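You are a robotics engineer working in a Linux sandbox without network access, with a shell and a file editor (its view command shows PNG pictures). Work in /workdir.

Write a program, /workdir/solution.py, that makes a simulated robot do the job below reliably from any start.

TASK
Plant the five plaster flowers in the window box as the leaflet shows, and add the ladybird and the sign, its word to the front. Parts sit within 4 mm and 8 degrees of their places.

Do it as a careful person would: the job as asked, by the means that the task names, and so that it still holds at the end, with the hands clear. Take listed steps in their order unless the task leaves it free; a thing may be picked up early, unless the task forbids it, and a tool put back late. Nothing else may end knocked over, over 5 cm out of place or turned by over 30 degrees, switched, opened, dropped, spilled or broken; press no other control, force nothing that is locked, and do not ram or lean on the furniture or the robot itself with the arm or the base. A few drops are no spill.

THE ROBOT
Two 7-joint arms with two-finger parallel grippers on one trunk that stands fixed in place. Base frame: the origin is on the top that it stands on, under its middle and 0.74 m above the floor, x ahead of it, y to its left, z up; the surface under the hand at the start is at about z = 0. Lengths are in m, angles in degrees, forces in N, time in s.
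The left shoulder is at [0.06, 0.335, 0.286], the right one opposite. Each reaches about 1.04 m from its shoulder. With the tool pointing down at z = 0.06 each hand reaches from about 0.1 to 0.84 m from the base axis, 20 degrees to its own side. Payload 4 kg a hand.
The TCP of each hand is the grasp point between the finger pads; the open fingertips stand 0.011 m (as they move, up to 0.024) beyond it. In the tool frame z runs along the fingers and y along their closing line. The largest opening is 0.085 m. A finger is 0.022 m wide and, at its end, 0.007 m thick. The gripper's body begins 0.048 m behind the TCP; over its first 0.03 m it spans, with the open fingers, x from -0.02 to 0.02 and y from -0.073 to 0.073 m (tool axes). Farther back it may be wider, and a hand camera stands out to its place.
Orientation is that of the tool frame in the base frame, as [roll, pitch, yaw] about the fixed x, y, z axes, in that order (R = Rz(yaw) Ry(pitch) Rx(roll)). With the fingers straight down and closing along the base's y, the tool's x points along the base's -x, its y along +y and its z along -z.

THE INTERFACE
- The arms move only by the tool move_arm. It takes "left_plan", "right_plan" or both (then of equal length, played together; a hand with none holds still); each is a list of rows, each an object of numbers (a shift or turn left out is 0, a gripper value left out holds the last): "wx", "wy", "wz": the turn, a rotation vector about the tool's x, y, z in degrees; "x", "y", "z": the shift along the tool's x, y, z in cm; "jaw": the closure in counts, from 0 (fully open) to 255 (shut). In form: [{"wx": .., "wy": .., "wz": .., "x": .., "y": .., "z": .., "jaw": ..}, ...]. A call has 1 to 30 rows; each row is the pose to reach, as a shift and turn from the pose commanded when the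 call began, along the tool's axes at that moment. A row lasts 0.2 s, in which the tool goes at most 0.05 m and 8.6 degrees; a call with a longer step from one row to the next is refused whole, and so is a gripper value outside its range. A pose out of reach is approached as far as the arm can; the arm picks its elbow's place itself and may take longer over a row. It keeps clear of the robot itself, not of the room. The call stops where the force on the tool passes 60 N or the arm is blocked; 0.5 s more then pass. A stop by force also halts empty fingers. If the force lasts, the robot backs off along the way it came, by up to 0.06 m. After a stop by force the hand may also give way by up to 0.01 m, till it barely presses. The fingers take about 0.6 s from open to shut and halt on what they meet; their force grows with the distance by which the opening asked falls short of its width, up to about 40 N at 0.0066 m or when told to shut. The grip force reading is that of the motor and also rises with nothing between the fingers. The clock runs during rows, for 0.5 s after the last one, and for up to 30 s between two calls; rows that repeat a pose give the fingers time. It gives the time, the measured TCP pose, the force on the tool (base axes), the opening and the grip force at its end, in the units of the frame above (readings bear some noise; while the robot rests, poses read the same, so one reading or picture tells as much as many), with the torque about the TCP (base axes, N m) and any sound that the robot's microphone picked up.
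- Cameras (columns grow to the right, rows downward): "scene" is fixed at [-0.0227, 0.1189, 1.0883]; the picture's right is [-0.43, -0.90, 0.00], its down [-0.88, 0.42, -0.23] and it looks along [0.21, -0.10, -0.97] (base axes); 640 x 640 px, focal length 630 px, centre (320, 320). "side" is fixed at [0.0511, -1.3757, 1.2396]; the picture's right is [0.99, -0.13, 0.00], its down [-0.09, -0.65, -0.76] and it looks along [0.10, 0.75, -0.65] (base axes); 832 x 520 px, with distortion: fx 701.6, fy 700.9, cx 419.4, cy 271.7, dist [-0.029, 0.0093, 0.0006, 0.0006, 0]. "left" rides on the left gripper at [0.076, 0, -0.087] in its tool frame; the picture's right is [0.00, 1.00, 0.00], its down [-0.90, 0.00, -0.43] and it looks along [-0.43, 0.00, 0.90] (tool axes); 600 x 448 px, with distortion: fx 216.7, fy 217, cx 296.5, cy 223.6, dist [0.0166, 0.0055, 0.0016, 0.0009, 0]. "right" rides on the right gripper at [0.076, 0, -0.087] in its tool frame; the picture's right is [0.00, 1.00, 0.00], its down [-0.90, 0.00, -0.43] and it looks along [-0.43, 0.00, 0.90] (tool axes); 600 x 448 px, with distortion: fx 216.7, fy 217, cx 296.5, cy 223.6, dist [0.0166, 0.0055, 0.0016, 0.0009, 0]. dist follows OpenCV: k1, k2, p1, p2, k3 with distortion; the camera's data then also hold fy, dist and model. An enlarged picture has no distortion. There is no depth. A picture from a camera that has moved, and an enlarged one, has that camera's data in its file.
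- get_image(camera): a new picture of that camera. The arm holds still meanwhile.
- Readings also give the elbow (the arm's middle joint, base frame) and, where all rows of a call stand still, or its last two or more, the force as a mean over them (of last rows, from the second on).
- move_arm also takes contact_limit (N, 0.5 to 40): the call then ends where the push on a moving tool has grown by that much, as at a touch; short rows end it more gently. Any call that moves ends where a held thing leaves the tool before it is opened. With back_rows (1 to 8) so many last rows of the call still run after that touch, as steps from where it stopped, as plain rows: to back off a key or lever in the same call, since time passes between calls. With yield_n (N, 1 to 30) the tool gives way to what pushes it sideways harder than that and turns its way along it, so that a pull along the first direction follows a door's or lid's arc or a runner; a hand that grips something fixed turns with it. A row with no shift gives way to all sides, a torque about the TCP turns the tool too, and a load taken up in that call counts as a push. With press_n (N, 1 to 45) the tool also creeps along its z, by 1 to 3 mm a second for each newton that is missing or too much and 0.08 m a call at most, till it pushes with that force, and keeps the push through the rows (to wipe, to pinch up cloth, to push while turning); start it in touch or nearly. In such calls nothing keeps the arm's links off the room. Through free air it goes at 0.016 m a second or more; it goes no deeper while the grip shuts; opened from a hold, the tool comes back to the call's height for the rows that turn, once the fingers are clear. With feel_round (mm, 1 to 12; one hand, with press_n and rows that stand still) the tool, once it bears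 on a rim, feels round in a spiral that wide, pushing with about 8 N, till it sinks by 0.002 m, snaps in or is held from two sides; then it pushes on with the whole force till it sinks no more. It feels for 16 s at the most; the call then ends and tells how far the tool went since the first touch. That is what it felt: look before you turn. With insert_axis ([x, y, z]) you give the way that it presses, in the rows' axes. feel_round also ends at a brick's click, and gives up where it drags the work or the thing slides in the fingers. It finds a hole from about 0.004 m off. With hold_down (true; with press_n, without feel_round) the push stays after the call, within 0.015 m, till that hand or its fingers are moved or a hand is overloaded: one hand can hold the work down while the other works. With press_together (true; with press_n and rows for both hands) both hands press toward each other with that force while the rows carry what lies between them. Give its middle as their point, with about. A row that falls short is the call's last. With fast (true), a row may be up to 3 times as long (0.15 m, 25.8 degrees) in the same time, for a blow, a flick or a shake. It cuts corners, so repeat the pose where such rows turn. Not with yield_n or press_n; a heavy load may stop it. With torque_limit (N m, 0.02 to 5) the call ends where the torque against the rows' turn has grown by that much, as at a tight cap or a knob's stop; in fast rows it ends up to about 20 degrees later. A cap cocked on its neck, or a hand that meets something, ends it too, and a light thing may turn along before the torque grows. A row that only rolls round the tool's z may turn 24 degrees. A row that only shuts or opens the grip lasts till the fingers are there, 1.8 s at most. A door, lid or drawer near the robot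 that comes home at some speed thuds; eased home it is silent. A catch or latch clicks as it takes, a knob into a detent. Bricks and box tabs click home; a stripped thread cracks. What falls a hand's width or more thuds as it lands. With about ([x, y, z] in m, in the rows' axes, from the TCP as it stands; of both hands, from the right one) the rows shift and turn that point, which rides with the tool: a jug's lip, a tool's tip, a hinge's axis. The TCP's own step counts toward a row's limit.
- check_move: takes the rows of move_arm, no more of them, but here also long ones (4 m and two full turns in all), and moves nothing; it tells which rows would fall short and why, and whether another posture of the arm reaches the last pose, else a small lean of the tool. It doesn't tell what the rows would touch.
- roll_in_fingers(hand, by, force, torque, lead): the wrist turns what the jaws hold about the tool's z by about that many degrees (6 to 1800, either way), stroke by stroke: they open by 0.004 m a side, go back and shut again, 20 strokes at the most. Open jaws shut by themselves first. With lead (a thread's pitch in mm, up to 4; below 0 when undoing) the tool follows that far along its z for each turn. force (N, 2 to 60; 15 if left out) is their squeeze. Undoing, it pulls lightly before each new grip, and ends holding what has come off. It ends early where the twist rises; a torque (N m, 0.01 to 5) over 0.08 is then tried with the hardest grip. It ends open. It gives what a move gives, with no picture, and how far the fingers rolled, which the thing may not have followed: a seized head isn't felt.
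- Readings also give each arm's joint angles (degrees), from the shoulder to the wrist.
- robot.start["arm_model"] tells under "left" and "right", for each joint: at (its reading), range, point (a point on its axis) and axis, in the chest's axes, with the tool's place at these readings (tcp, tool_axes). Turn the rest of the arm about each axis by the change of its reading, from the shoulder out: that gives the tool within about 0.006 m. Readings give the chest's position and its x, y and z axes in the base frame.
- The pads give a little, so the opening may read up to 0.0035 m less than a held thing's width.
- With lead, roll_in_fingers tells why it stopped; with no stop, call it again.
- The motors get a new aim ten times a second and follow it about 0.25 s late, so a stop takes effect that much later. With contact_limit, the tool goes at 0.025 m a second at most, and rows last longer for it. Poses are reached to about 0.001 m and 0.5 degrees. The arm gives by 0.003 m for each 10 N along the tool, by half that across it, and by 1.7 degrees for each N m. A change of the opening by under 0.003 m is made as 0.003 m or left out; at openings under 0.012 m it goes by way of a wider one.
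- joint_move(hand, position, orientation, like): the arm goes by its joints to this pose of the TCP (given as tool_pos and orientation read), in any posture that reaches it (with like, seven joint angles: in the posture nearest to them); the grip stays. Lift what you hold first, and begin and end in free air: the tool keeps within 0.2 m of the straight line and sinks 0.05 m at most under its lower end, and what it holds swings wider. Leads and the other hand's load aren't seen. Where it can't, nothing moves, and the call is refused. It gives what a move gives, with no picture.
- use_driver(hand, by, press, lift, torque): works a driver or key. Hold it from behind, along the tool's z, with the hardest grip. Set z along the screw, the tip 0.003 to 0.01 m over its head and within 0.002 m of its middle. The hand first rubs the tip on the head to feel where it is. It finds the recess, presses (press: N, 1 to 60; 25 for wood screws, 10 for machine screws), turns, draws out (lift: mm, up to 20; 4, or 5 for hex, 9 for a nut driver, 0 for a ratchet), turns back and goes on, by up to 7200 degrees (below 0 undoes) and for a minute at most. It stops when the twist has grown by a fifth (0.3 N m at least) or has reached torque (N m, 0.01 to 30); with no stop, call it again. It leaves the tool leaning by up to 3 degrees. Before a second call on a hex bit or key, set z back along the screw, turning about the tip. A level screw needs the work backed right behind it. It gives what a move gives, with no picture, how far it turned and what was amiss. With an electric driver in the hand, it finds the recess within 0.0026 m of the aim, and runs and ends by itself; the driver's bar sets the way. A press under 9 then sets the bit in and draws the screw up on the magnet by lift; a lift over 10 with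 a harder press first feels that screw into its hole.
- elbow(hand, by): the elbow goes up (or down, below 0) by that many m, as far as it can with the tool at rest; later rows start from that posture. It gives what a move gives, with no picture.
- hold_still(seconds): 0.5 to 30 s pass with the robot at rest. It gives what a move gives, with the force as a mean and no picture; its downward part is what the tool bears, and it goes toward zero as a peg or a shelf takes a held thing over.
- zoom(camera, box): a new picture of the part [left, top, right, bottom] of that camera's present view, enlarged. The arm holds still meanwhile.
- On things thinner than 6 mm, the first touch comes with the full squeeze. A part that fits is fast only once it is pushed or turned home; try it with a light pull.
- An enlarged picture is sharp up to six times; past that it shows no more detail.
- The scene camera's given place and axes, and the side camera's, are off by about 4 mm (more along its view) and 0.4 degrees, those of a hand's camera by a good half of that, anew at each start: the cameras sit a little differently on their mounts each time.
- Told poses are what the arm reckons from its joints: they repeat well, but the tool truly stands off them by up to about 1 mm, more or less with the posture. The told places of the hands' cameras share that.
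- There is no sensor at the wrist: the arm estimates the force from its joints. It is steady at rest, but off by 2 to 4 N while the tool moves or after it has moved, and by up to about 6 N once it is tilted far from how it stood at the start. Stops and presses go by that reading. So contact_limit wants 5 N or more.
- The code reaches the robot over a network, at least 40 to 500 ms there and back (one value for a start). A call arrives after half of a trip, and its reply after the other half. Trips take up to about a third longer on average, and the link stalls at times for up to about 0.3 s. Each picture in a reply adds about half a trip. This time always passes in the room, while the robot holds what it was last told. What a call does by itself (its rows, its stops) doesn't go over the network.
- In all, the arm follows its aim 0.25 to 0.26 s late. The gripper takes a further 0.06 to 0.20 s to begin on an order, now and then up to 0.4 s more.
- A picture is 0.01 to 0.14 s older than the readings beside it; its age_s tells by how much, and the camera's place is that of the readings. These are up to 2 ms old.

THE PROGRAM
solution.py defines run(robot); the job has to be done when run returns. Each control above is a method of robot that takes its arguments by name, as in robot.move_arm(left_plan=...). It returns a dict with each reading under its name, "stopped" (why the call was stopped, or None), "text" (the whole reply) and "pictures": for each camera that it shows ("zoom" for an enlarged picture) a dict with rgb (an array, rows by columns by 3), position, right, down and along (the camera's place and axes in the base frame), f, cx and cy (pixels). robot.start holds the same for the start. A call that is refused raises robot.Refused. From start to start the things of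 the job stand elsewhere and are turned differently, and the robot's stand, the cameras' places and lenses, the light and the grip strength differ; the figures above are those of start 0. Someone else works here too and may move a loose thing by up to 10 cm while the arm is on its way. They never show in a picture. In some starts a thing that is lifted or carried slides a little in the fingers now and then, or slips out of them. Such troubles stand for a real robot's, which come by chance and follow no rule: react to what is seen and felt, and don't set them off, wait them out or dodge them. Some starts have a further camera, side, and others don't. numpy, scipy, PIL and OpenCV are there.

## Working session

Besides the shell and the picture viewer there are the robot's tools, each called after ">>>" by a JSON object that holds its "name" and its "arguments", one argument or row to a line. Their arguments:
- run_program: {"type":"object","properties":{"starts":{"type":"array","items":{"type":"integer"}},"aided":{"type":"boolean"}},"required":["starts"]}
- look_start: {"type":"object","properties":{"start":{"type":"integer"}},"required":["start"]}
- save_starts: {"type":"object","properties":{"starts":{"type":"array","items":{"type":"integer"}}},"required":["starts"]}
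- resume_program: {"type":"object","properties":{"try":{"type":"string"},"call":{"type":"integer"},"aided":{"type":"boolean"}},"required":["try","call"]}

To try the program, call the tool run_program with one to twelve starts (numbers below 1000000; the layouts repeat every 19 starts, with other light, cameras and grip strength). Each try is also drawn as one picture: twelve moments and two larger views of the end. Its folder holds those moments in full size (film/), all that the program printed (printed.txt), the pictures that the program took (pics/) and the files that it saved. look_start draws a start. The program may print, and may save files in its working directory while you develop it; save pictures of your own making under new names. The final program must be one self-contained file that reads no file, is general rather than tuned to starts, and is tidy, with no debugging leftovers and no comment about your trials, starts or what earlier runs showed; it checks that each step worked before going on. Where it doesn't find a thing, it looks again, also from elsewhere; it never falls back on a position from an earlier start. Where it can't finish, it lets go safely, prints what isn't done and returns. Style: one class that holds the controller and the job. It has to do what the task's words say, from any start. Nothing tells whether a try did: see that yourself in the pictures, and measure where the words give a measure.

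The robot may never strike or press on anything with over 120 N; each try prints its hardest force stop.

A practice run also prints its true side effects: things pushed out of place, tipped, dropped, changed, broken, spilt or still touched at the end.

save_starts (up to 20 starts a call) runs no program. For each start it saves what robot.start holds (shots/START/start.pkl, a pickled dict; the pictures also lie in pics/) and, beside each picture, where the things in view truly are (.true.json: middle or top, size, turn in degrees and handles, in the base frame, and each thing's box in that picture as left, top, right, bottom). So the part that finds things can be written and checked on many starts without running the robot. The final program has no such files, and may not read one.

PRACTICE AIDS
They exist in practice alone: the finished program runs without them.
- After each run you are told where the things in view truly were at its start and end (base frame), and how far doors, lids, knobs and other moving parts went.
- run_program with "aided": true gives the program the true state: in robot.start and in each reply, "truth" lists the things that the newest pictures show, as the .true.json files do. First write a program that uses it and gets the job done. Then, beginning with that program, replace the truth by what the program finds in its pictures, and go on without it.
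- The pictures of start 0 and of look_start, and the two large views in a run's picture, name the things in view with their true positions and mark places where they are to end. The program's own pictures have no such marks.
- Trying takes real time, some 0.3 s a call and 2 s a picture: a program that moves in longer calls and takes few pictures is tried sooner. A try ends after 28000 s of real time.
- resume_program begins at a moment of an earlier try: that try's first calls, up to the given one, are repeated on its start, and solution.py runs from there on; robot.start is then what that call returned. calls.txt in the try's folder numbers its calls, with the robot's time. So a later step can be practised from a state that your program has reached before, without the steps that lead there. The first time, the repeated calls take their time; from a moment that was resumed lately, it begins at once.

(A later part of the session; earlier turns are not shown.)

```bash
cd /workdir && cat src/c_vision.py
```

```text
# ---------------------------------------------------------------- pictures

# Each material is a stretch in the plane (share of red, share of blue), from light to shade.
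COLOURS = {
    'table': (.305, .345, .270, .375), 'white': (.322, .342, .345, .315),
    'soil': (.362, .300, .390, .272), 'wood': (.395, .255, .440, .210),
    'clay': (.450, .240, .540, .165), 'red': (.550, .220, .730, .110),
    'yellow': (.430, .160, .520, .070), 'ring': (.335, .272, .340, .240),
    'green': (.268, .268, .280, .190), 'pink': (.385, .338, .430, .312),
    'purple': (.335, .410, .300, .480), 'blue': (.210, .460, .130, .550),
    'steel': (.318, .352, .290, .392)}
TABLE_TINT = np.exp([-0.27, 0.0, 0.01])


def colour_tables():
    """For each material, how surely each of 256 x 256 chromaticities belongs to it."""
    grid = (np.indices((256, 256)).reshape(2, -1).T + 0.5) / 256
    far = {}
    for name, ends in COLOURS.items():
        start, way = np.array(ends[:2]), np.subtract(ends[2:], ends[:2])
        far[name] = norm(grid - start - np.clip((grid - start) @ way / (way @ way), 0, 1)[:, None] * way, axis=1)
    return {name: np.float32(0.5 + 0.5 * np.tanh((np.min([far[o] for o in far if o != name], 0) - far[name]) / 0.016))
            for name in far}


MEMBERSHIP = colour_tables()


def white_balance(rgb):
    """Channel gains that give the table top its usual tint."""
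    hue, saturation, value = cv2.split(cv2.cvtColor(rgb, cv2.COLOR_RGB2HSV))
    table = (hue > 75) & (hue < 105) & (saturation > 30) & (value > 60)
    if table.mean() < 0.03:
        return np.ones(3)
    tint = np.median(rgb[table], axis=0)
    return TABLE_TINT * tint[1] / tint


def told_frame(picture):
    """The camera's frame as the robot tells it."""
    told = frame(*picture['position'])
    told[:3, :3] = Rotation.from_matrix(np.array([picture['right'], picture['down'], picture['along']]).T).as_matrix()
    return told


def make_view(picture, gains, told, mount):
    """A picture as a pinhole view. mount is the camera's true frame in its told frame."""
    rgb = np.ascontiguousarray(picture['rgb'], np.uint8)
    focal, centre = picture['f'], np.array([picture['cx'], picture['cy']]) - 0.5
    if picture.get('dist') is not None:
        lens = np.array([[focal, 0, centre[0]], [0, picture.get('fy', focal), centre[1]], [0, 0, 1]])
        pinhole = np.array([[focal, 0, centre[0]], [0, focal, centre[1]], [0, 0, 1]])
        rgb = cv2.undistort(rgb, lens, np.array(picture['dist'], float), None, pinhole)
    light = cv2.GaussianBlur(np.float32(rgb * gains), (0, 0), 0.7) + 4
    share = np.uint16(255.99 * light / light.sum(2, keepdims=True))
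    return SimpleNamespace(rgb=rgb, code=share[..., 0] * 256 + share[..., 2], focal=focal, centre=centre,
                           size=np.array(rgb.shape[1::-1]), told=told, pose=told @ mount, sure={},
                           tool=np.eye(4), screens=np.zeros((0, 6)))


def likeness(view, colour):
    """How surely each pixel shows that material, from 0 to 1."""
    if colour not in view.sure:
        brightness = np.float32(view.rgb[..., 1])
        if colour == 'black':
            grey = np.minimum(sum(MEMBERSHIP[material] for material in ('white', 'steel', 'soil', 'pink')), 1)
            dark = np.clip((100 - brightness) / 20, 0, 1)
            sure = cv2.morphologyEx(grey[view.code] * dark, cv2.MORPH_OPEN, np.ones((3, 3)))
        elif colour in ('white', 'table'):
            sure = MEMBERSHIP[colour][view.code] * np.clip((brightness - 40) / 20, 0, 1)
        else:
            sure = MEMBERSHIP[colour][view.code]
        view.sure[colour] = sure
    return view.sure[colour]


def pixels(view, local):
    """Where points given in the camera's own frame fall in the picture."""
    return local[..., :2] / np.maximum(local[..., 2:], 1e-3) * view.focal + view.centre


def project(view, points):
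    return pixels(view, carry(inv(view.pose), points))


def sight(view, spots):
    """The directions, in the camera's frame, in which these pixels look."""
    flat = (np.asarray(spots, float) - view.centre) / view.focal
    return np.concatenate([flat, np.ones(flat.shape[:-1] + (1,))], -1)


def on_level(view, spots, height):
    """The points at a height that show at these pixels."""
    ways = sight(view, spots) @ view.pose[:3, :3].T
    return view.pose[:3, 3] + ways * (height - view.pose[2, 3]) / ways[..., 2:]


def sample(image, spots, outside=0.0):
    spots = np.float32(spots)
    return cv2.remap(image, spots[..., 0], spots[..., 1], cv2.INTER_LINEAR, borderValue=outside)


def draw(view, shape, local, colour, corner, size, scale):
    """The visible area of one material of a solid, in a window of the picture."""
    canvas = np.zeros((int(size[1] * scale), int(size[0] * scale)), np.uint8)
    from_above = inv(local)[2, 3] > shape.middle[2]
    for material, rings in shape.pieces if from_above else shape.pieces[::-1]:
        spots = np.int32(np.round(np.clip((pixels(view, carry(local, rings)) - corner) * scale, -2e4, 2e4) * 16))
        after, value = np.roll(spots, 1, axis=1), int(material == colour)
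        for ring in spots:
            cv2.fillPoly(canvas, [ring], value, shift=4)
        for side in np.stack([spots[:-1], after[:-1], after[1:], spots[1:]], 2).reshape(-1, 4, 2):
            cv2.fillConvexPoly(canvas, side, value, shift=4)
    return canvas


def window(view, shape, local, margin):
    """The corner and size of the part of the picture that holds a solid."""
    spots = pixels(view, carry(local, shape.skin))
    low = np.clip(np.floor(spots.min(0) - margin), 0, view.size - 2).astype(int)
    return low, np.clip(np.ceil(spots.max(0) + margin), low + 2, view.size).astype(int) - low


def screened(view, points):
    """Which points, given in the camera's frame, lie behind the fingers or their load."""
    eye, boxes = inv(view.tool) @ view.pose, np.vstack([view.screens, view.screens * [1, -1, 1, 1, 1, 1]])
    ways = (points @ eye[:3, :3].T)[:, None] + 1e-9
    sides = [(boxes[:, :3] + side * boxes[:, 3:] - eye[:3, 3]) / ways for side in (-1, 1)]
    return (np.minimum(*sides).max(2) < np.minimum(np.maximum(*sides).min(2), 1)).any(1)


def border(view, shape, local, colour):
    """Points on the predicted border of a material: pixels, outward normals, places on the solid."""
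    corner, size = window(view, shape, local, 4)
    scale = float(np.clip(500 / size.max(), 1, 5))
    canvas = draw(view, shape, local, colour, corner, size, scale)
    spots, normals = [np.zeros((0, 2))], [np.zeros((0, 2))]
    for contour in cv2.findContours(canvas, cv2.RETR_LIST, cv2.CHAIN_APPROX_NONE)[0]:
        if len(contour) > 20:
            contour = contour[:, 0].astype(float)
            way = gaussian_filter1d(contour, 3, axis=0, order=1, mode='wrap')[::4]
            spots.append(gaussian_filter1d(contour, 1.5, axis=0, mode='wrap')[::4] / scale + corner)
            normals.append(way[:, ::-1] * [-1, 1] / (norm(way, axis=1, keepdims=True) + 1e-9))
    spots, normals = np.vstack(spots), np.vstack(normals)
    inside = ((spots > 4) & (spots < view.size - 5)).all(1)
    spots, normals, skin = spots[inside], normals[inside], carry(local, shape.skin)
    points = sight(view, spots) * skin[cKDTree(pixels(view, skin)).query(spots)[1], 2:]
    shown = ~screened(view, points)
    return spots[shown], normals[shown], carry(inv(local), points[shown])


def find_edges(view, colour, spots, normals, reach):
    """How far along each normal the material really ends (pixels), and whether it ends there at all."""
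    steps = np.arange(-2 * int(reach) - 10, 2 * int(reach) + 11) / 2
    lines = spots[:, None] + normals[:, None] * steps[:, None]
    sure = sample(likeness(view, colour), lines)
    slope = norm(gaussian_filter1d(sample(np.float32(view.rgb), lines), 1.5, axis=1, order=1), axis=2)[:, 5:-5]
    drop, steps = np.clip(sure[:, :-10] - sure[:, 10:], 0, 1), steps[5:-5]
    best = (slope * drop * np.exp(-(steps / (reach + 2)) ** 2)).argmax(1)
    weight = (slope * drop) ** 2 * (abs(steps - steps[best, None]) <= 2) + 1e-12
    rows = np.arange(len(spots))
    return weight @ steps / weight.sum(1), (drop[rows, best] > 0.3) & (slope[rows, best] > 1)


def refine(sights, places, spread, reach):
    """Fit numbers to the edges in pictures.

    sights lists (view, solid, material); places(numbers) gives each solid's frame in its camera;
    spread tells how far each number may lie from zero, reach how far off the edges may be at first.
    Returns the numbers and, for each sight, the share of its border that was confirmed.
    A further number takes up how much thicker or thinner the light makes everything look.
    """
    spread = np.r_[spread, 0.15 * MM]
    scaled, unit, noise = np.zeros(len(spread)), np.eye(len(spread)), 0.25 * MM
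    for reach in np.geomspace(reach, 0.7 * MM, 5):
        marks = []
        for (view, shape, colour), local in zip(sights, places((scaled * spread)[:-1])):
            spots, normals, anchors = border(view, shape, local, colour)
            grain = carry(local, anchors)[:, 2] / view.focal
            shift, found = np.zeros(0), np.zeros(0, bool)
            if len(spots):
                shift, found = find_edges(view, colour, spots, normals, max(reach / np.median(grain), 1))
            marks.append((view, anchors[found], normals[found], (spots + normals * shift[:, None])[found],
                          grain[found], len(spots)))

        def misses(values):
            return [((pixels(view, carry(local, anchors)) - edges) * normals).sum(1) * grain + values[-1] * spread[-1]
                    for (view, anchors, normals, edges, grain, _), local in zip(marks, places((values * spread)[:-1]))]

        for _ in range(3):
            miss = np.concatenate(misses(scaled))
            slopes = np.array([np.concatenate(misses(scaled + step)) - miss for step in unit * 1e-3]) / 1e-3
            weight = 1 / (1 + (miss / max(reach / 3, noise)) ** 2) ** 2 / noise ** 2
            weight *= min(1, 30 * len(sights) / max(len(miss), 1))
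            scaled -= np.linalg.solve((slopes * weight) @ slopes.T + unit, (slopes * weight) @ miss + scaled)
    confirmed = [np.sum(abs(miss) < np.maximum(0.6 * MM, mark[4])) / max(mark[5], 1)
                 for miss, mark in zip(misses(scaled), marks)]
    return (scaled * spread)[:-1], confirmed


def fit(view, shape, colours, pose, spread, reach, about=None):
    """A solid's pose from its edges, and the confirmed share of them. spread is in the axes of about."""
    about = pose if about is None else about
    seen, rest = inv(view.pose) @ about, inv(about) @ pose
    change, shares = refine([(view, shape, colour) for colour in colours],
                            lambda values: [seen @ nudge(values) @ rest] * len(colours), spread, reach)
    return about @ nudge(change) @ rest, max(shares)


def in_sight(view, shape, pose):
    """The share of a solid that lies within the picture."""
    spots = project(view, carry(pose, shape.skin))
    return ((spots > 2) & (spots < view.size - 3)).all(1).mean()


def overlap(view, shape, colours, pose, reach):
    """Slide a solid's outline over a picture by up to reach: how well it covers its colours at best, and where."""
    local, middle = inv(view.pose) @ pose, carry(pose, shape.middle)
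    distance = carry(local, shape.middle)[2]
    if distance < 0.03 or in_sight(view, shape, pose) < 0.3:
        return 0.0, pose
    size = window(view, shape, local, 2)[1]
    scale = min(2, 90 / size.max())
    halo, slack = int(0.2 * size.min() * scale) + 2, int(reach * view.focal / distance * scale)
    corner, size = window(view, shape, local, 2)
    corner, size, score = corner - halo / scale, size + 2 * halo / scale, 0
    for colour in colours:
        outline = draw(view, shape, local, colour, corner, size, scale)
        around = cv2.dilate(outline, cv2.getStructuringElement(cv2.MORPH_ELLIPSE, (2 * halo + 1,) * 2)) - outline
        area = cv2.warpAffine(likeness(view, colour), np.c_[np.eye(2) * scale, slack - corner * scale],
                              (outline.shape[1] + 2 * slack, outline.shape[0] + 2 * slack))
        inside, outside = (cv2.matchTemplate(area, np.float32(mask), cv2.TM_CCORR) for mask in (outline, around))
        score = score + inside / (outline.sum() + outside + 1) / len(colours)
    _, best, _, spot = cv2.minMaxLoc(score)
    there = on_level(view, project(view, middle) + (np.array(spot) - slack) / scale, middle[2])
    return best, frame(*(there - middle)) @ pose


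def best_overlaps(view, shape, colours, poses, reach):
    """Poses, each slid to where the solid covers its colours best, the best of them first."""
    tries = [overlap(view, shape, colours, pose, reach) for pose in poses]
    return [pose for _, pose in sorted(tries, key=lambda found: -found[0])]


def recognise(view, shape, colours, pose, yaws, reach):
    """Find a thing near a pose, turned by about one of yaws: its pose, its overlap and the confirmed share of edges."""
    span = np.ptp(shape.skin, axis=0).max()
    start = frame(*carry(pose, shape.middle))
    tries = best_overlaps(view, shape, colours, [start @ frame(yaw=yaw) @ inv(start) @ pose for yaw in yaws], reach)
    results = []
    for pose in tries[:4]:
        pose = overlap(view, shape, colours, pose, span / 8)[1]
        middle = frame(*carry(pose, shape.middle))
        pose, share = fit(view, shape, colours, pose, [0.005, 0.005, 0, 0, 0, 0.15], 2 * MM + span / 50, middle)
        results.append((pose, overlap(view, shape, colours, pose, 0)[0], share))
    return max(results, key=lambda result: result[1] + result[2] / 2)


def recognise_fallen(view, kind, point, floors, before=None):
    """Like recognise, for a part that is seen near a point and lies or leans anyhow at one of the heights in floors.

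    In doubt it is taken to lie as before.
    """
    def merit(found):
        pose, cover, share = found
        as_before = before is not None and close(before, nearest(alike(kind, pose), before), 0.015, 10)
        return cover + share / 2 + 0.06 * as_before

    def colours(pose):
        return [kind.belly if pose[2, 2] < -0.5 else kind.colour]

    def leaning(pose):
        for reach in (8 * MM, 3 * MM):
            about = frame(*carry(pose, kind.shape.middle))
            pose, share = fit(view, kind.shape, colours(pose), pose, [0.008] * 3 + [0.3] * 3, reach, about)
        return pose, overlap(view, kind.shape, colours(pose), pose, 0)[0] - 0.1, share

    results = []
    for rest in [raised(rest, floor) for rest in rests(kind) for floor in floors]:
        middle = carry(rest, kind.shape.middle)
        start = frame(*on_level(view, project(view, point), middle[2]) - middle) @ rest
        results.append(recognise(view, kind.shape, colours(rest), start,
                                 range(0, 360, 10) if lying(rest) or kind is SIGN else turns(kind), 0.02))
    starts = [pose for pose, _, _ in sorted(results, key=merit)[-4:]] + [before] * (before is not None)
    return max(results + [leaning(pose) for pose in starts], key=merit)


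def in_fingers(view, kind, pose):
    """The pose of a held part that was last at this one, and the confirmed share of its edges.

    The simplest account that fits is taken: it has twisted a little, slid along the fingers, or swung as well.
    """
    looks = np.minimum(sum(likeness(view, colour) for colour in (kind.colour, *kind.tinges)), 1)
    view = SimpleNamespace(**{**vars(view), 'screens': view.screens[:-1], 'sure': {kind.colour: looks}})
    pads = view.tool @ frame(z=carry(inv(view.tool) @ pose, [0, 0, kind.pivot])[2])

    def fitted(start, along, swing, about=pads):
        spread = [0.001 + swing / 25, 0.001, along, 0.006, 0.006 + swing, 0.06]
        return fit(view, kind.shape, [kind.colour], start, spread, 2.5 * MM, about)

    twists = {twist: fitted(pose @ frame(yaw=twist), 0.0003, 0, pose @ frame(z=kind.pivot)) for twist in (0, -8, 8)}
    best, share = twists[max(twists, key=lambda twist: twists[twist][1] - abs(twist) / 200)]
    pose = pose @ frame(yaw=heading(inv(pose) @ best) * (share > 0.6))
    slides = {slide: fitted(frame(*pads[:3, 2] * slide) @ pose, 0.004, 0) for slide in (0, -0.005, 0.005, 0.01)}
    slid = slides[max(slides, key=lambda slide: slides[slide][1] - 10 * abs(slide))]
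    if slid[1] > share - 0.03 and not close(best, slid[0], 0.002, 90):
        best, share = slid
    if share < 0.55:
        swings = np.arange(-8, 9) * (2.5 if kind.fold == ROUND else 5)
        starts = [pads @ frame(pitch=swing) @ inv(pads) @ pose for swing in swings]
        tries = best_overlaps(view, kind.shape, [kind.colour], starts, 0.012)
        swung = max((fitted(start, 0.004, 0.1) for start in tries[:3]), key=lambda found: found[1])
        if swung[1] > share + 0.15:
            best, share = swung
    return best, share


def patches(view, colour, height, least, most, grounds=('table',)):
    """Patches of a colour with an area, at that height, within bounds: their middles and the ground around them."""
    _, labels, boxes, middles = cv2.connectedComponentsWithStats(np.uint8(likeness(view, colour) > 0.5))
    found = []
    for k in np.flatnonzero(boxes[1:, 4] > 20) + 1:
        middle, right, below = on_level(view, middles[k] + [[0, 0], [1, 0], [0, 1]], height)
        area = boxes[k, 4] * norm(np.cross(right - middle, below - middle))
        if least < area < most and carry(inv(view.pose), middle)[2] > 0 and norm(middle[:2] - [0.25, 0]) < 0.75:
            inner = cv2.dilate(np.uint8(labels == k), np.ones((7, 7)))
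            around = cv2.dilate(inner, np.ones((7, 7))) > inner
            found.append((middle, sum(likeness(view, ground)[around].mean() for ground in grounds)))
    return found


def lettering(view, pose):
    """The share of letters on the sign's face that is turned to the camera, and whether pose makes it the front."""
    front = carry(inv(pose), view.pose[:3, 3])[1] < 0
    x, z = np.meshgrid(np.arange(-22, 22, 0.3), np.arange(20, 34, 0.3))
    points = carry(pose, MM * np.stack([x, np.full_like(x, -5 if front else 5), z], -1))
    face = cv2.GaussianBlur(sample(np.float32(view.rgb[..., 1]), project(view, points)), (0, 0), 1)
    return (face < 0.88 * cv2.morphologyEx(face, cv2.MORPH_CLOSE, np.ones((1, 13)))).mean(), front


def faces_away(view, pose):
    """Whether the sign's word is on the other face than this pose has it."""
    letters, front = lettering(view, pose)
    return (letters > 0.08) != front


# Points all through the space above the table.
GRID = np.stack(np.meshgrid(np.arange(-0.12, 0.84, 0.008), np.arange(-0.72, 0.76, 0.008),
                            np.arange(0, 0.27, 0.015), indexing='ij'), -1)


def seen_through(views):
    """Which points of GRID are known to be empty, because a camera sees the table through them."""
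    empty = np.zeros(GRID.shape[:3], bool)
    for view in views:
        table = cv2.medianBlur(np.float32(likeness(view, 'table') > 0.7), 5)
        spots = np.clip(project(view, GRID), -9, 9999).reshape(len(GRID), -1, 2)
        empty |= sample(table, spots).reshape(empty.shape) > 0.9
    return empty


def table_ends(views):
    """The x and the y at which the table top ends, at the walls behind and on the left."""
    top = cv2.morphologyEx(np.uint8(seen_through(views)[..., 0]), cv2.MORPH_OPEN, np.ones((5, 5)))
    return GRID[top.sum(1) > 25][-1, 0, 0, 0], GRID[0, top.sum(0) > 25][-1, 0, 1]


def other_things(views, known):
    """Points on whatever else stands on the table. It is taken to be low in front and to lean back like the leaflet."""
    filled = ~seen_through(views)
    ground = filled[..., 0] & (cKDTree(known[:, :2]).query(GRID[:, :, 0, :2])[0] > 0.016)
    ground = cv2.morphologyEx(np.uint8(ground), cv2.MORPH_OPEN, np.ones((3, 3))) > 0
    x = GRID[:, :, 0, 0]
    behind = x - np.maximum.accumulate(np.where(ground, x[0], x))
    filled &= ground[..., None] & (GRID[..., 2] < 0.05 + 2.5 * behind[..., None])
    return GRID[filled & ~binary_erosion(filled, border_value=1)]
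```

```bash
cd /workdir && cat src/d_arm.py
```

```text
# ---------------------------------------------------------------- the arms

# How far each joint is kept from the low and from the high end of its range, for a natural posture.
RESERVE = np.array([[0, 0, 130, 15, 50, 0, 0], [0, 0, 130, 0, 50, 0, 0]])


def other(hand):
    return 'right' if hand == 'left' else 'left'


def arm_model(start, hand):
    model = SimpleNamespace(**{name: np.array(values, float) for name, values in start['arm_model'][hand].items()})
    model.axis /= norm(model.axis, axis=1, keepdims=True)
    model.chest, model.tool = frame(*start['chest position']), frame(*model.tcp)
    model.tool[:3, :3] = Rotation.from_matrix(model.tool_axes.T).as_matrix()
    return model


def chain(model, angles):
    """For rows of joint angles: the frames of the tool, and the points and axes of the joints."""
    pose, points, axes = np.tile(model.chest, (len(angles), 1, 1)), [], []
    for point, axis, turn in zip(model.point, model.axis, (angles - model.at).T):
        points.append(pose[:, :3, :3] @ point + pose[:, :3, 3])
        axes.append(pose[:, :3, :3] @ axis)
        step = np.tile(np.eye(4), (len(angles), 1, 1))
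        step[:, :3, :3] = Rotation.from_rotvec(turn[:, None] * axis, degrees=True).as_matrix()
        step[:, :3, 3] = point - step[:, :3, :3] @ point
        pose = pose @ step
    return pose @ model.tool, np.stack(points, 1), np.stack(axes, 1)


def follow(model, angles, goals, swivel=True):
    """Joint angles that bring the tool to the goals by the shortest way, and their costs (inf if they won't do)."""
    angles, going = np.array(angles, float), np.arange(len(goals))
    for _ in range(25):
        tools, points, axes = chain(model, angles[going])
        miss = np.c_[goals[going, :3, 3] - tools[:, :3, 3],
                     Rotation.from_matrix(goals[going, :3, :3] @ tools[:, :3, :3].transpose(0, 2, 1)).as_rotvec()]
        slopes = np.concatenate([np.cross(axes, tools[:, None, :3, 3] - points), axes], 2)
        slopes[:, 2] *= swivel
        damped = slopes.transpose(0, 2, 1) @ slopes + 1e-4 * np.eye(6)
        step = (slopes @ np.linalg.solve(damped, miss[..., None]))[..., 0]
        angles[going] += step / np.maximum(1, abs(step).max(1, keepdims=True) / 0.25) / DEG
        going = going[norm(miss, axis=1) > 0.001]
        if not len(going):
            break
    margin = np.minimum(angles - model.range[:, 0] - RESERVE[0], model.range[:, 1] - angles - RESERVE[1])
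    cost = np.where(margin.min(1) < 2.5, np.inf, (np.clip(1 - margin / 14, 0, 1) ** 2).sum(1) * 2)
    cost[going] = np.inf
    return angles, cost


def upright_posture(model, goals):
    """Joint angles with the elbow straight up for each goal, and their costs."""
    wrist = goals[:, :3, 3] - 0.31 * goals[:, :3, 2] - model.point[0]
    bearing, yaw = np.arctan2(wrist[:, 1], wrist[:, 0]) / DEG, np.arctan2(goals[:, 1, 0], goals[:, 0, 0]) / DEG
    angles = np.tile([0.0, 25, 0, 100, 0, 55, 0], (len(goals), 1))
    angles[:, [0, 6]] = np.sign(model.axis[0, 2]) * np.c_[bearing, wrap(yaw - bearing)]
    return follow(model, wrap(follow(model, angles, goals, False)[0]), goals, False)


def drawn_in(model, angles, radius):
    """Pose and posture with the same turn of shoulder and wrist, the tool pointing down at a radius from the base."""
    posture = np.array([[angles[0], 0, 0, 100, 0, 80, angles[6]]])
    tool = chain(model, posture)[0][0]
    way = (tool[:3, 3] - model.point[0])[:2]
    pose = frame(*model.point[0, :2] + radius * way / norm(way), 0.33, heading(tool), roll=180)
    return pose, follow(model, posture, pose[None], False)[0][0]


def balls(start, end, radius, count=8):
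    """A rod as a row of balls (x, y, z, radius)."""
    return np.c_[np.linspace(start, end, count), np.full(count, radius)]


def arm_balls(model, angles):
    """Upper arm, forearm and hand, with some room to spare."""
    tools, points, _ = chain(model, np.array([angles], float))
    shoulder, elbow, wrist = points[0, [1, 3, 5]]
    return np.vstack([balls(shoulder, elbow, 0.07), balls(elbow, wrist, 0.065),
                      balls(wrist, carry(tools[0], [0, 0, -0.04]), 0.065),
                      balls(*carry(tools[0], [[0, 0, -0.08], [0.05, 0, -0.11]]), 0.085, 2)])


def fingertip(width):
    """How far the fingertips stand beyond the TCP at an opening."""
    return np.sqrt(0.05715 ** 2 - (width / 2 - 0.0049) ** 2) - 0.0325


def hand_boxes(width, load=None):
    """The half of the hand on its +y side as boxes (middle, half size): the finger first, the load last."""
    side, tip = width / 2 / MM, fingertip(width) / MM
    bounds = MM * np.array([
        [-11, side, tip - 38, 11, side + 12, tip], [-14, side, tip - 46, 14, side + 24, tip - 28],
        [-20, side, tip - 62, 20, side + 34, tip - 42], [-20, 14, -95, 20, 70, tip - 58], [-20, 0, -100, 20, 40, -47],
        [-55, 0, -122, 20, 18, -78], [20, 0, -116, 97, 20, -78], [-38, 0, -140, 38, 38, -95],
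        [35, 0, -170, 78, 45, -135], [-47, 0, -360, 47, 47, -140]])
    if load is not None:
        far_corner = [load[:, 0].max(), abs(load[:, 1]).max(), load[:, 2].max()]
        bounds = np.vstack([bounds, np.r_[load.min(0) * [1, 0, 1], far_corner]])
    return np.c_[bounds[:, 3:] + bounds[:, :3], bounds[:, 3:] - bounds[:, :3]] / 2


HAND = hand_boxes(0.085)


def farthest(tool, boxes, way):
    """How far the hand stands out in a direction of the base frame."""
    local = way @ tool[:3, :3]
    local[1] = abs(local[1])
    return way @ tool[:3, 3] + (boxes[:, :3] @ local + boxes[:, 3:] @ abs(local)).max()


def clearance(tool, boxes, things):
    """The least distance from the hand to things given as balls, 20 mm at the most."""
    local = (things[:, :3] - tool[:3, 3]) @ tool[:3, :3]
    local[:, 1] = abs(local[:, 1])
    low, high = (boxes[:, :3] - boxes[:, 3:]).min(0), (boxes[:, :3] + boxes[:, 3:]).max(0)
    near = np.maximum(local - high, low - local).max(1) < things[:, 3] + 0.02
    beyond = abs(local[near, None] - boxes[:, :3]) - boxes[:, 3:]
    return (norm(np.maximum(beyond, 0), axis=2) + np.minimum(beyond.max(2), 0) - things[near, 3:]).min(initial=0.02)


def at_cruise(tool, boxes):
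    """The tool, raised so that hand and load pass over the flowers."""
    return raised(tool, max(0, CRUISE + farthest(tool, boxes, -UP)))


def make_grip(kind, pose, width, cost=0.0):
    """A way to hold a part: pose is the tool's frame in the part's."""
    return SimpleNamespace(pose=pose, width=width, cost=cost,
                           boxes=hand_boxes(width + SPARE, carry(inv(pose), kind.shape.skin)))


def grips(kind, lies):
    """All grips in which the pads meet a part at opposite places, with the tool leaning by up to 45 degrees.

    Where the ground keeps a leaning pad from reaching down far enough, the part is taken nearer to its lower corner.
    A part that has fallen over is best taken so that the tool has least to lean to set it upright;
    a stem may, at worst, be taken by its foot.
    """
    rest = lies if lying(lies) else np.eye(4)
    ground, along = carry(rest, kind.shape.skin)[:, 2].min(), rest[:2, 2 if abs(rest[2, 2]) < 0.95 else 0]
    may_roll = lying(rest) and np.ptp(kind.shape.skin, axis=0).max() < 0.05
    found = []
    for pivot, turn in product([kind.pivot, 0.02] if lying(rest) and kind.fold == ROUND else [kind.pivot],
                               np.arange(0, 360 if lying(rest) else 360 / kind.fold, 18 if kind is STAR else 15)):
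        spot = carry(rest, [0, 0, pivot])
        level, height = inv(rest) @ frame(*spot, np.arctan2(along[1], along[0]) / DEG + turn), spot[2] - ground
        x, y, z = carry(inv(level), kind.shape.skin).T
        between = (abs(x) < 0.0115) & (z > -kind.reach)
        x, y = x[between], y[between]
        width, (first, second) = np.ptp(y), (x[y > y.max() - 0.5 * MM], x[y < y.min() + 0.5 * MM])
        skew = max(first.min(), second.min()) - min(first.max(), second.max())
        if width > 0.068 or skew > (0.3 if may_roll else 0.03) * width or kind is SIGN and abs(level[1, 1]) > 0.2:
            continue
        wobble = max(0, 1 - max(np.ptp(first), np.ptp(second)) / 0.012) * (width / 0.04) ** 2
        for lean in (0, -15, 15, -30, 30, -45, 45):
            sin, cos = abs(np.sin(lean * DEG)), np.cos(lean * DEG)
            too_low = max(0, kind.reach * cos + 0.011 * sin + min(2.5 * MM, 0.3 * height) - height)
            aside = min(too_low / (sin + 1e-9), 0.011 * sin)
            reach = kind.reach - (too_low - aside * sin) / cos
            pose = (level @ frame(y=(y.max() + y.min()) / 2, roll=180)
                    @ frame(pitch=lean) @ frame(np.sign(lean) * aside, 0, reach - fingertip(width)))
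            cost = (lean / 30) ** 2 + abs(lean) / 60 + wobble + 0.3 * (skew > 0) + (kind is LEAF and turn % 90 > 0)
            if lying(rest):
                rights = pivot == kind.pivot and abs(level[2, 1]) < 0.15
                cost += 10 * max(skew, 0) / width + (abs(upright_lean(pose)) / 5 if rights else 40)
            found.append(make_grip(kind, pose, width, cost))
    return found


def upright_lean(grip_pose):
    """How the tool leans when it holds a part upright in this grip."""
    return np.arctan2(grip_pose[2, 0], -grip_pose[2, 2]) / DEG


def set_down(kind, grip):
    """The poses in which a part in this grip can be set on the table, best first: upright, or nearly on its side."""
    upright = upright_lean(grip.pose)
    leans = [upright] if abs(upright) < 61 else []
    leans += [np.clip(upright - 88 * np.sign(upright), -most, most) for most in (55, 45)]
    poses = [frame(roll=180) @ frame(pitch=lean) @ inv(grip.pose) for lean in leans]
    return [frame(*-carry(pose, kind.shape.middle)[:2], -carry(pose, kind.shape.skin)[:, 2].min()) @ pose
            for pose in poses]


def make_route(hand, grip, place, depth, host):
    """The tool's way to a part at a place: from high down to near, along the fingers to entry, and down to low."""
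    way = place[:3, 2] if place[2, 2] > 0.99 else UP
    low = place @ grip.pose
    entry = frame(*way * (depth + ENTRY)) @ low
    near = entry @ frame(z=-0.06)
    return SimpleNamespace(hand=hand, grip=grip, place=place, depth=depth, host=host, way=way, low=low, entry=entry,
                           near=near, high=at_cruise(near, grip.boxes), postures=[], cost=0.0, crowding=None)


def early_release(route):
    """How far short of its end a route has to stop, so that the stem between the fingers keeps off the palm."""
    if route.host:
        stem = np.pad(carry(route.host.pose, route.host.kind.shape.skin), ((0, 0), (0, 1)))
        for height in np.arange(0, route.depth, 0.002):
            if clearance(raised(route.low, height), route.grip.boxes[3:len(HAND)], stem) > 0.003:
                return height
    return 0.0
```

```bash
cd /workdir && sed -n 1,420p src/e_job.py
```

```text
# ---------------------------------------------------------------- the controller and the job

class WindowBox:
    """Drives both arms through the leaflet. A step that fails raises RuntimeError and is tried again."""

    def __init__(self, robot):
        self.robot = robot
        self.note(robot.start)
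        self.aims = dict(self.tools)
        pictures = robot.start['pictures']
        self.gains = {camera: white_balance(picture['rgb']) for camera, picture in pictures.items()}
        self.mounts = {camera: np.eye(4) for camera in pictures}
        self.views = {camera: make_view(picture, self.gains[camera], told_frame(picture), np.eye(4))
                      for camera, picture in pictures.items()}
        self.fixed = [camera for camera in pictures if camera not in HANDS]
        self.lenses = {hand: inv(self.tools[hand]) @ self.views[hand].told for hand in HANDS}
        self.models = {hand: arm_model(robot.start, hand) for hand in HANDS}
        self.walls = table_ends(self.views.values())
        self.steps = leaflet()
        self.planter = SimpleNamespace(name='planter', shape=PLANTER, colour='soil', pose=np.eye(4))
        self.rack = SimpleNamespace(name='rack', shape=RACK, colour='wood', pose=np.eye(4))
        loose = [(kind, None) for kind in [LADYBIRD, YELLOW, BUD, ROSE, STAR, PINK] + 5 * [LEAF]]
        # A part's pose is None while it is missing. detour is the cost of putting it aside to take it in another grip.
        self.parts = [SimpleNamespace(kind=kind, pose=bay, on=None if bay is None else self.rack, bay=bay, seats={},
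                                      fallen=False, detour=6) for kind, bay in BAYS + loose]
        self.others = np.zeros((0, 3))                  # points on things that are no part of the job
        self.blunders = []                              # poses at which a route has come to nothing
        self.barred = {hand: [] for hand in HANDS}      # postures in which an arm has been stopped
        self.parked = dict.fromkeys(HANDS, False)
        self.hand, self.held, self.grip = 'right', None, None

    # ------------------------------------------------------------ moving

    def note(self, reply):
        self.state = reply
        self.tools = {hand: frame(*reply[hand + '_tool_pos'], *reply[hand + '_orientation'][::-1]) for hand in HANDS}

    def angles(self, hand):
        return np.array(self.state[hand + '_joint angles'], float)

    def boxes(self, hand):
        return self.grip.boxes if self.held and hand == self.hand else hand_boxes(self.state[hand + '_width'])

    def play(self, hand, poses, **options):
        """Run the tool through poses, one a row. Returns why it was stopped, if it was."""
        self.parked[hand] = False
        for first in range(0, len(poses), 29):
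            part = list(poses[first:first + 29])
            changes = [gap(self.aims[hand], pose) for pose in part + part[-1:]]
            rows = [dict(zip(('x', 'y', 'z', 'wx', 'wy', 'wz'), map(float, np.r_[100 * change[:3], change[3:] / DEG])))
                    for change in changes]
            self.note(self.robot.move_arm(**{hand + '_plan': rows}, **options))
            self.arrived(hand, part[-1])
            if self.state['stopped']:
                return self.state['stopped']
        return None

    def arrived(self, hand, goal):
        """Keep track of the commanded pose, from which the next rows count, and check that the load is still there."""
        tool = self.tools[hand]
        aim = goal if close(tool, goal, np.inf, 1.2) else tool
        if self.state['stopped'] or not close(tool, aim, 0.002, 2):
            aim = frame(*tool[:3, 3] - aim[:3, 3]) @ aim
        self.aims[hand] = aim
        if self.held and not self.gripping(self.hand) and not self.squeeze(self.hand, self.state[self.hand + '_width']):
            self.lose(self.held, fallen=True)
            self.held = None
            self.jaws(self.hand, self.grip.width + SPARE)
            raise RuntimeError('it has left the fingers')

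    def settle(self, hand, goal, point):
        """Shift the tool sideways, so that a point that rides with it stands where the goal has it."""
        miss = (carry(self.tools[hand], point) - carry(goal, point))[:2]
        if norm(miss) > 0.6 * MM:
            self.aims[hand] = frame(*0.8 * miss) @ goal
            self.play(hand, [goal])

    def move(self, hand, goal, step=0.03):
        """Go to a pose in a straight line, and make sure that the tool got there."""
        stopped = self.play(hand, line(self.aims[hand], goal, step))
        if stopped or not close(self.tools[hand], goal, 0.004, 2):
            raise RuntimeError(f'the {hand} hand did not get there ({stopped})')

    def jaws(self, hand, width):
        counts = int(np.clip(round((0.0852 - width) / 0.000334), 0, 255))
        self.note(self.robot.move_arm(**{hand + '_plan': [{'jaw': counts}]}))

    def gripping(self, hand):
        return self.state[hand + '_grasp_force'] > 4

    def squeeze(self, hand, width):
        """Close the jaws on a part of about that width, and tell whether they hold it."""
        self.jaws(hand, max(width - BITE, 0.003))
        found = self.state[hand + '_width']
        if found < width - BITE / 3:
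            self.jaws(hand, max(found - BITE, 0.003))
        return self.gripping(hand)

    def joint_move(self, hand, goal, posture):
        self.parked[hand] = False
        self.note(self.robot.joint_move(
            hand=hand, position=goal[:3, 3].tolist(), like=posture.tolist(),
            orientation=Rotation.from_matrix(goal[:3, :3]).as_euler('xyz', degrees=True).tolist()))
        stopped = self.state['stopped']
        self.arrived(hand, goal)
        return stopped

    def swing(self, hand, goal, posture, splits=2):
        """Go to a pose by the joints, in halves where the way bends too far out for one call. Go back if stopped."""
        start, angles = self.aims[hand], self.angles(hand)
        middle = (angles + posture) / 2
        between = chain(self.models[hand], middle[None])[0][0]
        if not splits or norm(between[:2, 3] - (start + goal)[:2, 3] / 2) < 0.17:
            try:
                if self.joint_move(hand, goal, posture):
                    self.barred[hand].append(self.angles(hand))
                    self.joint_move(hand, start, angles)
                    raise RuntimeError(f'the {hand} arm was stopped on its way')
                return
            except self.robot.Refused:
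                if not splits:
                    raise
        self.swing(hand, between, middle, splits - 1)
        self.swing(hand, goal, posture, splits - 1)

    def leg(self, hand, first, second, around):
        """The best swing between two stations (each a pose and a posture): its cost, ends and last posture."""
        boxes, model, ways = self.boxes(hand), self.models[hand], []
        for lift in (0, 0.04, 0.08, 0.12, 0.16):
            ends = np.array([raised(at_cruise(first[0], boxes), lift), raised(second[0], lift)])
            angles, costs = follow(model, [first[1], second[1]], ends)
            path = np.linspace(*angles, 3 + int(np.ptp(angles, axis=0).max() / 6))[1:-1]
            cost = max(self.tightness(hand, pose, boxes, around, posture)
                       for pose, posture in zip(chain(model, path)[0], path))
            barred = any(abs(path - posture)[:, :6].max(1).min() < 8 for posture in self.barred[hand])
            if barred or np.isinf(costs[1]) or lift and np.isinf(costs[0]):
                cost = np.inf
            ways.append((cost + 5 * lift, ends, angles[1]))
            if cost < 1:
                break
        return min(ways, key=lambda way: way[0])

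    def travel(self, hand, goal, posture):
        """Rise and swing to a pose, as high as it takes to pass everything, and drawing the arm in if need be."""
        model, around = self.models[hand], self.surroundings(hand, arm=self.angles(other(hand)))
        here, there = (self.aims[hand], self.angles(hand)), (goal, posture)
        legs = [self.leg(hand, here, there, around)]
        least = legs[0][0]
        for radius, share in product((0.26, 0.2, 0.34), (0.5, 0.25, 0.75, 0, 1)):
            if least < 3:
                break
            via = drawn_in(model, here[1] + share * (posture - here[1]), radius)
            detour = [self.leg(hand, here, via, around), self.leg(hand, via, there, around)]
            if max(leg[0] for leg in detour) + 1 < least:
                least, legs = max(leg[0] for leg in detour) + 1, detour
        boxes = self.boxes(hand)
        if least > max(TOUCHING, self.tightness(hand, at_cruise(here[0], boxes), boxes, around, here[1]) + 3):
            raise RuntimeError(f'the {hand} arm has no free way')
        for _, (start, end), posture in legs:
            if not close(self.tools[hand], start, 0.005, 1):
                self.move(hand, start)
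            self.swing(hand, end, posture)
        if not close(self.tools[hand], goal, 0.005, 1):
            self.move(hand, goal)

    def parking(self, hand):
        """The pose and the posture in which an arm waits, drawn in and off to its side."""
        side = -0.2 if hand == 'right' else min(0.2, self.walls[1] - 0.47)
        pose = frame(*self.models[hand].point[0, :2] + [np.sqrt(0.28 ** 2 - side ** 2), side], 0.36, roll=180)
        return pose, upright_posture(self.models[hand], pose[None])[0][0]

    def park(self, hand):
        if not self.parked[hand]:
            self.travel(hand, *self.parking(hand))
            self.parked[hand] = True

    def visit(self, hand, x, y, yaw):
        """Hold a hand over a spot, to look from there. Tells whether it could."""
        boxes, model = self.boxes(hand), self.models[hand]
        pose = at_cruise(frame(x, y, 0.24, yaw, roll=180), boxes)
        (posture,), (cost,) = upright_posture(model, pose[None])
        if cost + self.tightness(hand, pose, boxes, self.surroundings(hand), posture) > 6:
            return False
        self.park(other(hand))
        self.travel(hand, pose, posture)
        return True

    def approach(self, route):
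        """Go to where a route's end is looked at from. The route counts as a blunder unless the hand gets there."""
        self.blunders.append(route.low)
        self.park(other(route.hand))
        if not close(self.tools[route.hand], route.near, 0.02, 15):
            self.travel(route.hand, route.high, route.postures[0])
        self.move(route.hand, route.near, step=0.02)
        self.blunders.pop()

    def withdraw(self, route):
        """Go back along a route, to where its end is looked at from."""
        aim = self.aims[route.hand]
        self.move(route.hand, raised(aim, max(0, route.entry[2, 3] - aim[2, 3])), step=0.012)
        self.move(route.hand, route.near)

    # ------------------------------------------------------------ planning

    def surroundings(self, hand, without=(), arm=None):
        """What a hand has to keep clear of, as balls: known things, tall things, and whatever else is there."""
        skins = [carry(thing.pose, thing.shape.skin) for thing in (self.planter, self.rack)] + [POST.skin]
        skins += [carry(part.pose, part.kind.shape.skin) for part in self.parts
                  if part.pose is not None and not any(part is spared for spared in (self.held, *without))]
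        base = self.models[hand].point[0] * [1, 1, 0]
        tall = np.vstack([balls([0, 0, 0.1], [-0.15, 0, 0.7], 0.03, 30),
                          balls(base * [1, -1, 1], base * [1, -1, 1] + 0.3 * UP, 0.06, 12),
                          arm_balls(self.models[other(hand)], self.parking(other(hand))[1] if arm is None else arm)])
        known = np.vstack([np.pad(np.vstack(skins), ((0, 0), (0, 1))), tall, balls(base, base + 0.3 * UP, 0.055, 15)])
        return SimpleNamespace(known=known, tall=tall, others=np.pad(self.others, ((0, 0), (0, 1))))

    def tightness(self, hand, tool, boxes, around, posture):
        """The cost of coming near things: 0 with room to spare, TOUCHING or more where hand or arm would touch."""
        arm = arm_balls(self.models[hand], posture)[:16]
        least = min(clearance(tool, boxes, around.known), 0.01 - farthest(tool, boxes[1:len(HAND)], -UP),
                    (cdist(arm[:, :3], around.tall[:, :3]) - arm[:, 3:] - around.tall[:, 3]).min(),
                    *[wall - 0.005 - max(farthest(tool, boxes, way), (arm[:, :3] @ way + arm[:, 3]).max())
                      for wall, way in zip(self.walls, np.eye(3))])
        unknown = clearance(tool, boxes, around.others)
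        too_near = max(0.002 - least, -0.008 - unknown)    # what isn't known is mapped larger than it is
        if too_near > 0:
            return TOUCHING + too_near / MM
        return sum(4 * (1 - room / 0.02) ** 2 for room in (least, unknown))

    def routes(self, hand, choices, places, depth, part=None, host=None):
        """The ways in which a hand can reach a part at one of the places, with one of the grips in choices."""
        found = [make_route(hand, grip, place, depth, host) for grip in choices for place in places
                 if place[2] @ grip.pose[:, 2] < -0.45]
        around = self.surroundings(hand, (part, host))
        for stop in ('high', 'near', 'low'):
            if not found:
                break
            goals = np.array([getattr(route, stop) for route in found])
            if stop == 'high':
                postures, costs = upright_posture(self.models[hand], goals)
                costs += abs(postures - self.angles(hand)).max(1) / 900
            else:
                postures, costs = follow(self.models[hand], [route.postures[-1] for route in found], goals)
            for route, posture, cost in zip(found, postures, costs):
                route.postures.append(posture)
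                route.cost, route.around = route.cost + cost, around
            found = [route for route in found if route.cost < np.inf]
        for route in found:
            route.cost += 2 * sum(close(route.low, low, 0.005, 7) for low in self.blunders)
        return found

    def crowding(self, route):
        """What the tightest spot of a route costs."""
        if route.crowding is None:
            (high, near, low), loaded = route.postures, route.grip.boxes
            bare, end = loaded[:len(HAND)], raised(route.low, early_release(route))
            route.crowding = 100 * (end[2, 3] - route.low[2, 3])
            worst = 0
            for tool, boxes, posture in [
                    (end, bare, low), (route.entry, bare, low), (halfway(end, route.entry), bare, low),
                    (route.near, loaded, near), (halfway(route.entry, route.near), loaded, near),
                    (halfway(route.near, route.high), loaded, near), (route.high, loaded, high)]:
                if worst < TOUCHING:
                    worst = max(worst, self.tightness(route.hand, tool, boxes, route.around, posture))
            route.crowding += worst if worst < TOUCHING else np.inf
        return route.crowding

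    def cheapest(self, plans):
        """The least cost among plans, each an extra cost and some routes, and the first route of that plan."""
        least, best = np.inf, None
        for cost, routes in sorted(((extra + sum(route.cost for route in routes), routes) for extra, routes in plans),
                                   key=lambda plan: plan[0]):
            if cost >= least:
                break
            for route in routes:
                cost += self.crowding(route) if cost < least else 0
            if cost < least:
                least, best = cost, routes[0]
        return least, best

    def goal(self, step):
        """Where a step's part belongs now."""
        return step.host.part.pose @ inv(step.host.place) @ step.place if step.host else self.planter.pose @ step.place

    def spares(self, step):
        """The parts that a step can use: the one at its place already, or else those that are not in the planter."""
        parts = [part for part in self.parts if part.kind is step.kind and part.pose is not None]
        return ([part for part in parts if part.on is self.planter and close(self.goal(step), part.pose, 0.02, 360)]
                or [part for part in parts if part.on is not self.planter])

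    def picks(self, hand, choices, part, depth=0.005, host=None):
        """The routes by which a hand can pick up a part with one of the grips in choices."""
        places = [part.pose] if lying(part.pose) else alike(part.kind, part.pose)
        found = self.routes(hand, choices, places, depth, part, host)
        for route in found:
            route.part, route.cost = part, route.cost + route.grip.cost + 0.3 * (hand != self.hand)
        return [route for route in found if not early_release(route)]

    def choose(self, step, parts):
        """The best route to one of these parts, to plant it for a step or to put it aside first; None if none."""
        choices, host, plans = grips(step.kind, parts[0].pose), step.host and step.host.part, []
        places, only = alike(step.kind, self.goal(step)), parts[0] if len(parts) == 1 else None
        for hand in HANDS:
            ends = self.routes(hand, choices, places, step.depth, only, host)
            for part in parts:
                seat = (step.depth, host) if part.on is self.planter else (0.03,) if part.on else ()
                for pick in self.picks(hand, choices, part, *seat):
                    plans += [(0, [pick, end]) for end in ends if end.grip is pick.grip] + [(part.detour, [pick])]
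        return self.cheapest(plans)[1]

    # ------------------------------------------------------------ looking

    def look(self, camera, points=None):
        """A new picture, enlarged round these points if there are any."""
        wide = self.views[camera]
        told = self.tools[camera] @ self.lenses[camera] if camera in HANDS else wide.told
        if points is None:
            picture = self.robot.get_image(camera=camera)['pictures'][camera]
        else:
            spots = pixels(wide, carry(inv(told @ self.mounts[camera]), points))
            half = np.clip(np.ptp(spots, axis=0) / 2 + 4, wide.size / 14, wide.size / 2 - 1)
            middle = np.clip((spots.min(0) + spots.max(0)) / 2, half, wide.size - half)
            box = [int(edge) for edge in np.r_[middle - half, middle + half]]
            picture = self.robot.zoom(camera=camera, box=box)['pictures']['zoom']
        told = told if camera in HANDS else told_frame(picture)
        view = make_view(picture, self.gains[camera], told, self.mounts[camera])
        if camera in HANDS:
            view.tool, view.screens = self.tools[camera], hand_boxes(self.state[camera + '_width'])[:5]
            if self.held and camera == self.hand:
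                view.screens = np.vstack([view.screens, self.grip.boxes[-1]])
        if points is None:
            self.views[camera] = view
        return view

    def tour(self):
        """Bring the cameras to ever new places, and name the one that is ready each time."""
        if not self.parked[self.hand]:
            yield from [self.hand, *self.fixed]
        for hand in (self.hand, other(self.hand)):
            self.park(hand)
        yield from self.fixed
        for hand, x, y, yaws in LOOKOUTS:
            for yaw in yaws:
                if self.visit(hand, x, y, yaw):
                    yield hand

    def riders(self, thing):
        """The parts that are in the planter or the rack."""
        return [part for part in self.parts if part.on is thing]

    def shift(self, thing, pose):
        """Take the planter or the rack to be at a new pose, with all that is on it."""
        change, thing.pose = pose @ inv(thing.pose), pose
        for part in self.riders(thing):
            part.pose = change @ part.pose

    def assembly(self, thing):
        """The planter or the rack with all that is on it, and the colours to know it by."""
        pieces = list(thing.shape.pieces)
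        for part in sorted(self.riders(thing), key=lambda part: part.pose[2, 3] * (part.kind.fold < ROUND)):
            pieces += moved(part.kind.shown, inv(thing.pose) @ part.pose)
        materials = [material for material, _ in pieces]
        return solid(*pieces), [thing.colour] + [colour for colour in ('green', 'ring') if colour in materials][:1]

    def spot(self, thing, views):
        """Look for the planter or the rack all over these pictures. Tells whether it was found."""
        (shape, colours), least = self.assembly(thing), 0.7
        best = None
        for view in views:
            for middle, _ in patches(view, thing.colour, thing.shape.skin[:, 2].max(), 0.006, 0.07):
                pose, cover, share = recognise(view, shape, colours, frame(*middle[:2]), range(0, 360, 8), 0.07)
                score = (cover + share / 2) * in_sight(view, shape, pose) ** 0.25
                if score > least:
                    least, best = score, pose
            if least > 0.95:
                break
        if best is not None:
            self.shift(thing, best)
        return best is not None

    def find(self, thing):
        """Look for the planter or the rack from ever more places."""
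        if not any(self.spot(thing, [self.look(camera)]) for camera in self.tour()):
            raise RuntimeError(f'the {thing.name} is nowhere to be seen')

    def has_moved(self, thing):
        """Look for the planter or the rack anew, and tell whether it stands elsewhere now."""
        before = thing.pose
        self.find(thing)
        if close(before, thing.pose, 0.004, 2):
            self.shift(thing, before)
        return thing.pose is not before

    def planter_stands(self, hand):
        """Whether the planter is still where it was."""
        before, shape = self.planter.pose, self.assembly(self.planter)[0]
        _, share = fit(self.look(hand), shape, ['soil'], before, [0.003, 0.003, 0, 0, 0, 0.02], 3 * MM)
        if share < 0.3 and self.spot(self.planter, (self.look(camera) for camera in self.fixed)):
            return close(before, self.planter.pose, 0.008, 3)
        return True

    def calibrate(self, hand):
        """Fit a hand camera's mount and the planter's pose to views of the rings from all round. Returns the views."""
        for _ in range(3):
            base, start = self.models[hand].point[0], self.planter.pose
            way = carry(start, [0, 0.022, 0])[:2] - base[:2]
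            x, y = base[:2] + way * np.clip(norm(way), 0.28, 0.6) / norm(way)
            yaws = np.arctan2(way[1], way[0]) / DEG + np.array([-135, -45, 45, 135])
            yaws = yaws[::-1] if self.angles(hand)[6] * self.models[hand].axis[0, 2] > 0 else yaws
            views = [self.look(hand) for yaw in yaws if self.visit(hand, x, y, yaw)]
            if len(views) > 2:
                start = max((recognise(view, PLANTER, ['soil', 'ring'], start, [0], 0.02) for view in views),
                            key=lambda found: found[2])[0]
                change, shares = refine(
                    [(view, PLANTER, 'ring') for view in views],
                    lambda values: [inv(view.told @ nudge(values[:6])) @ start @ nudge(values[6:]) for view in views],
                    [0.004] * 3 + [0.005] * 3 + [0.005, 0.005, 0, 0.001, 0.001, 0.02], 6 * MM)
                if sorted(shares)[-3] > 0.35:
                    self.mounts[hand] = nudge(change[:6])
                    self.shift(self.planter, start @ nudge(change[6:] * [1, 1, 0, 0, 0, 1]))
```

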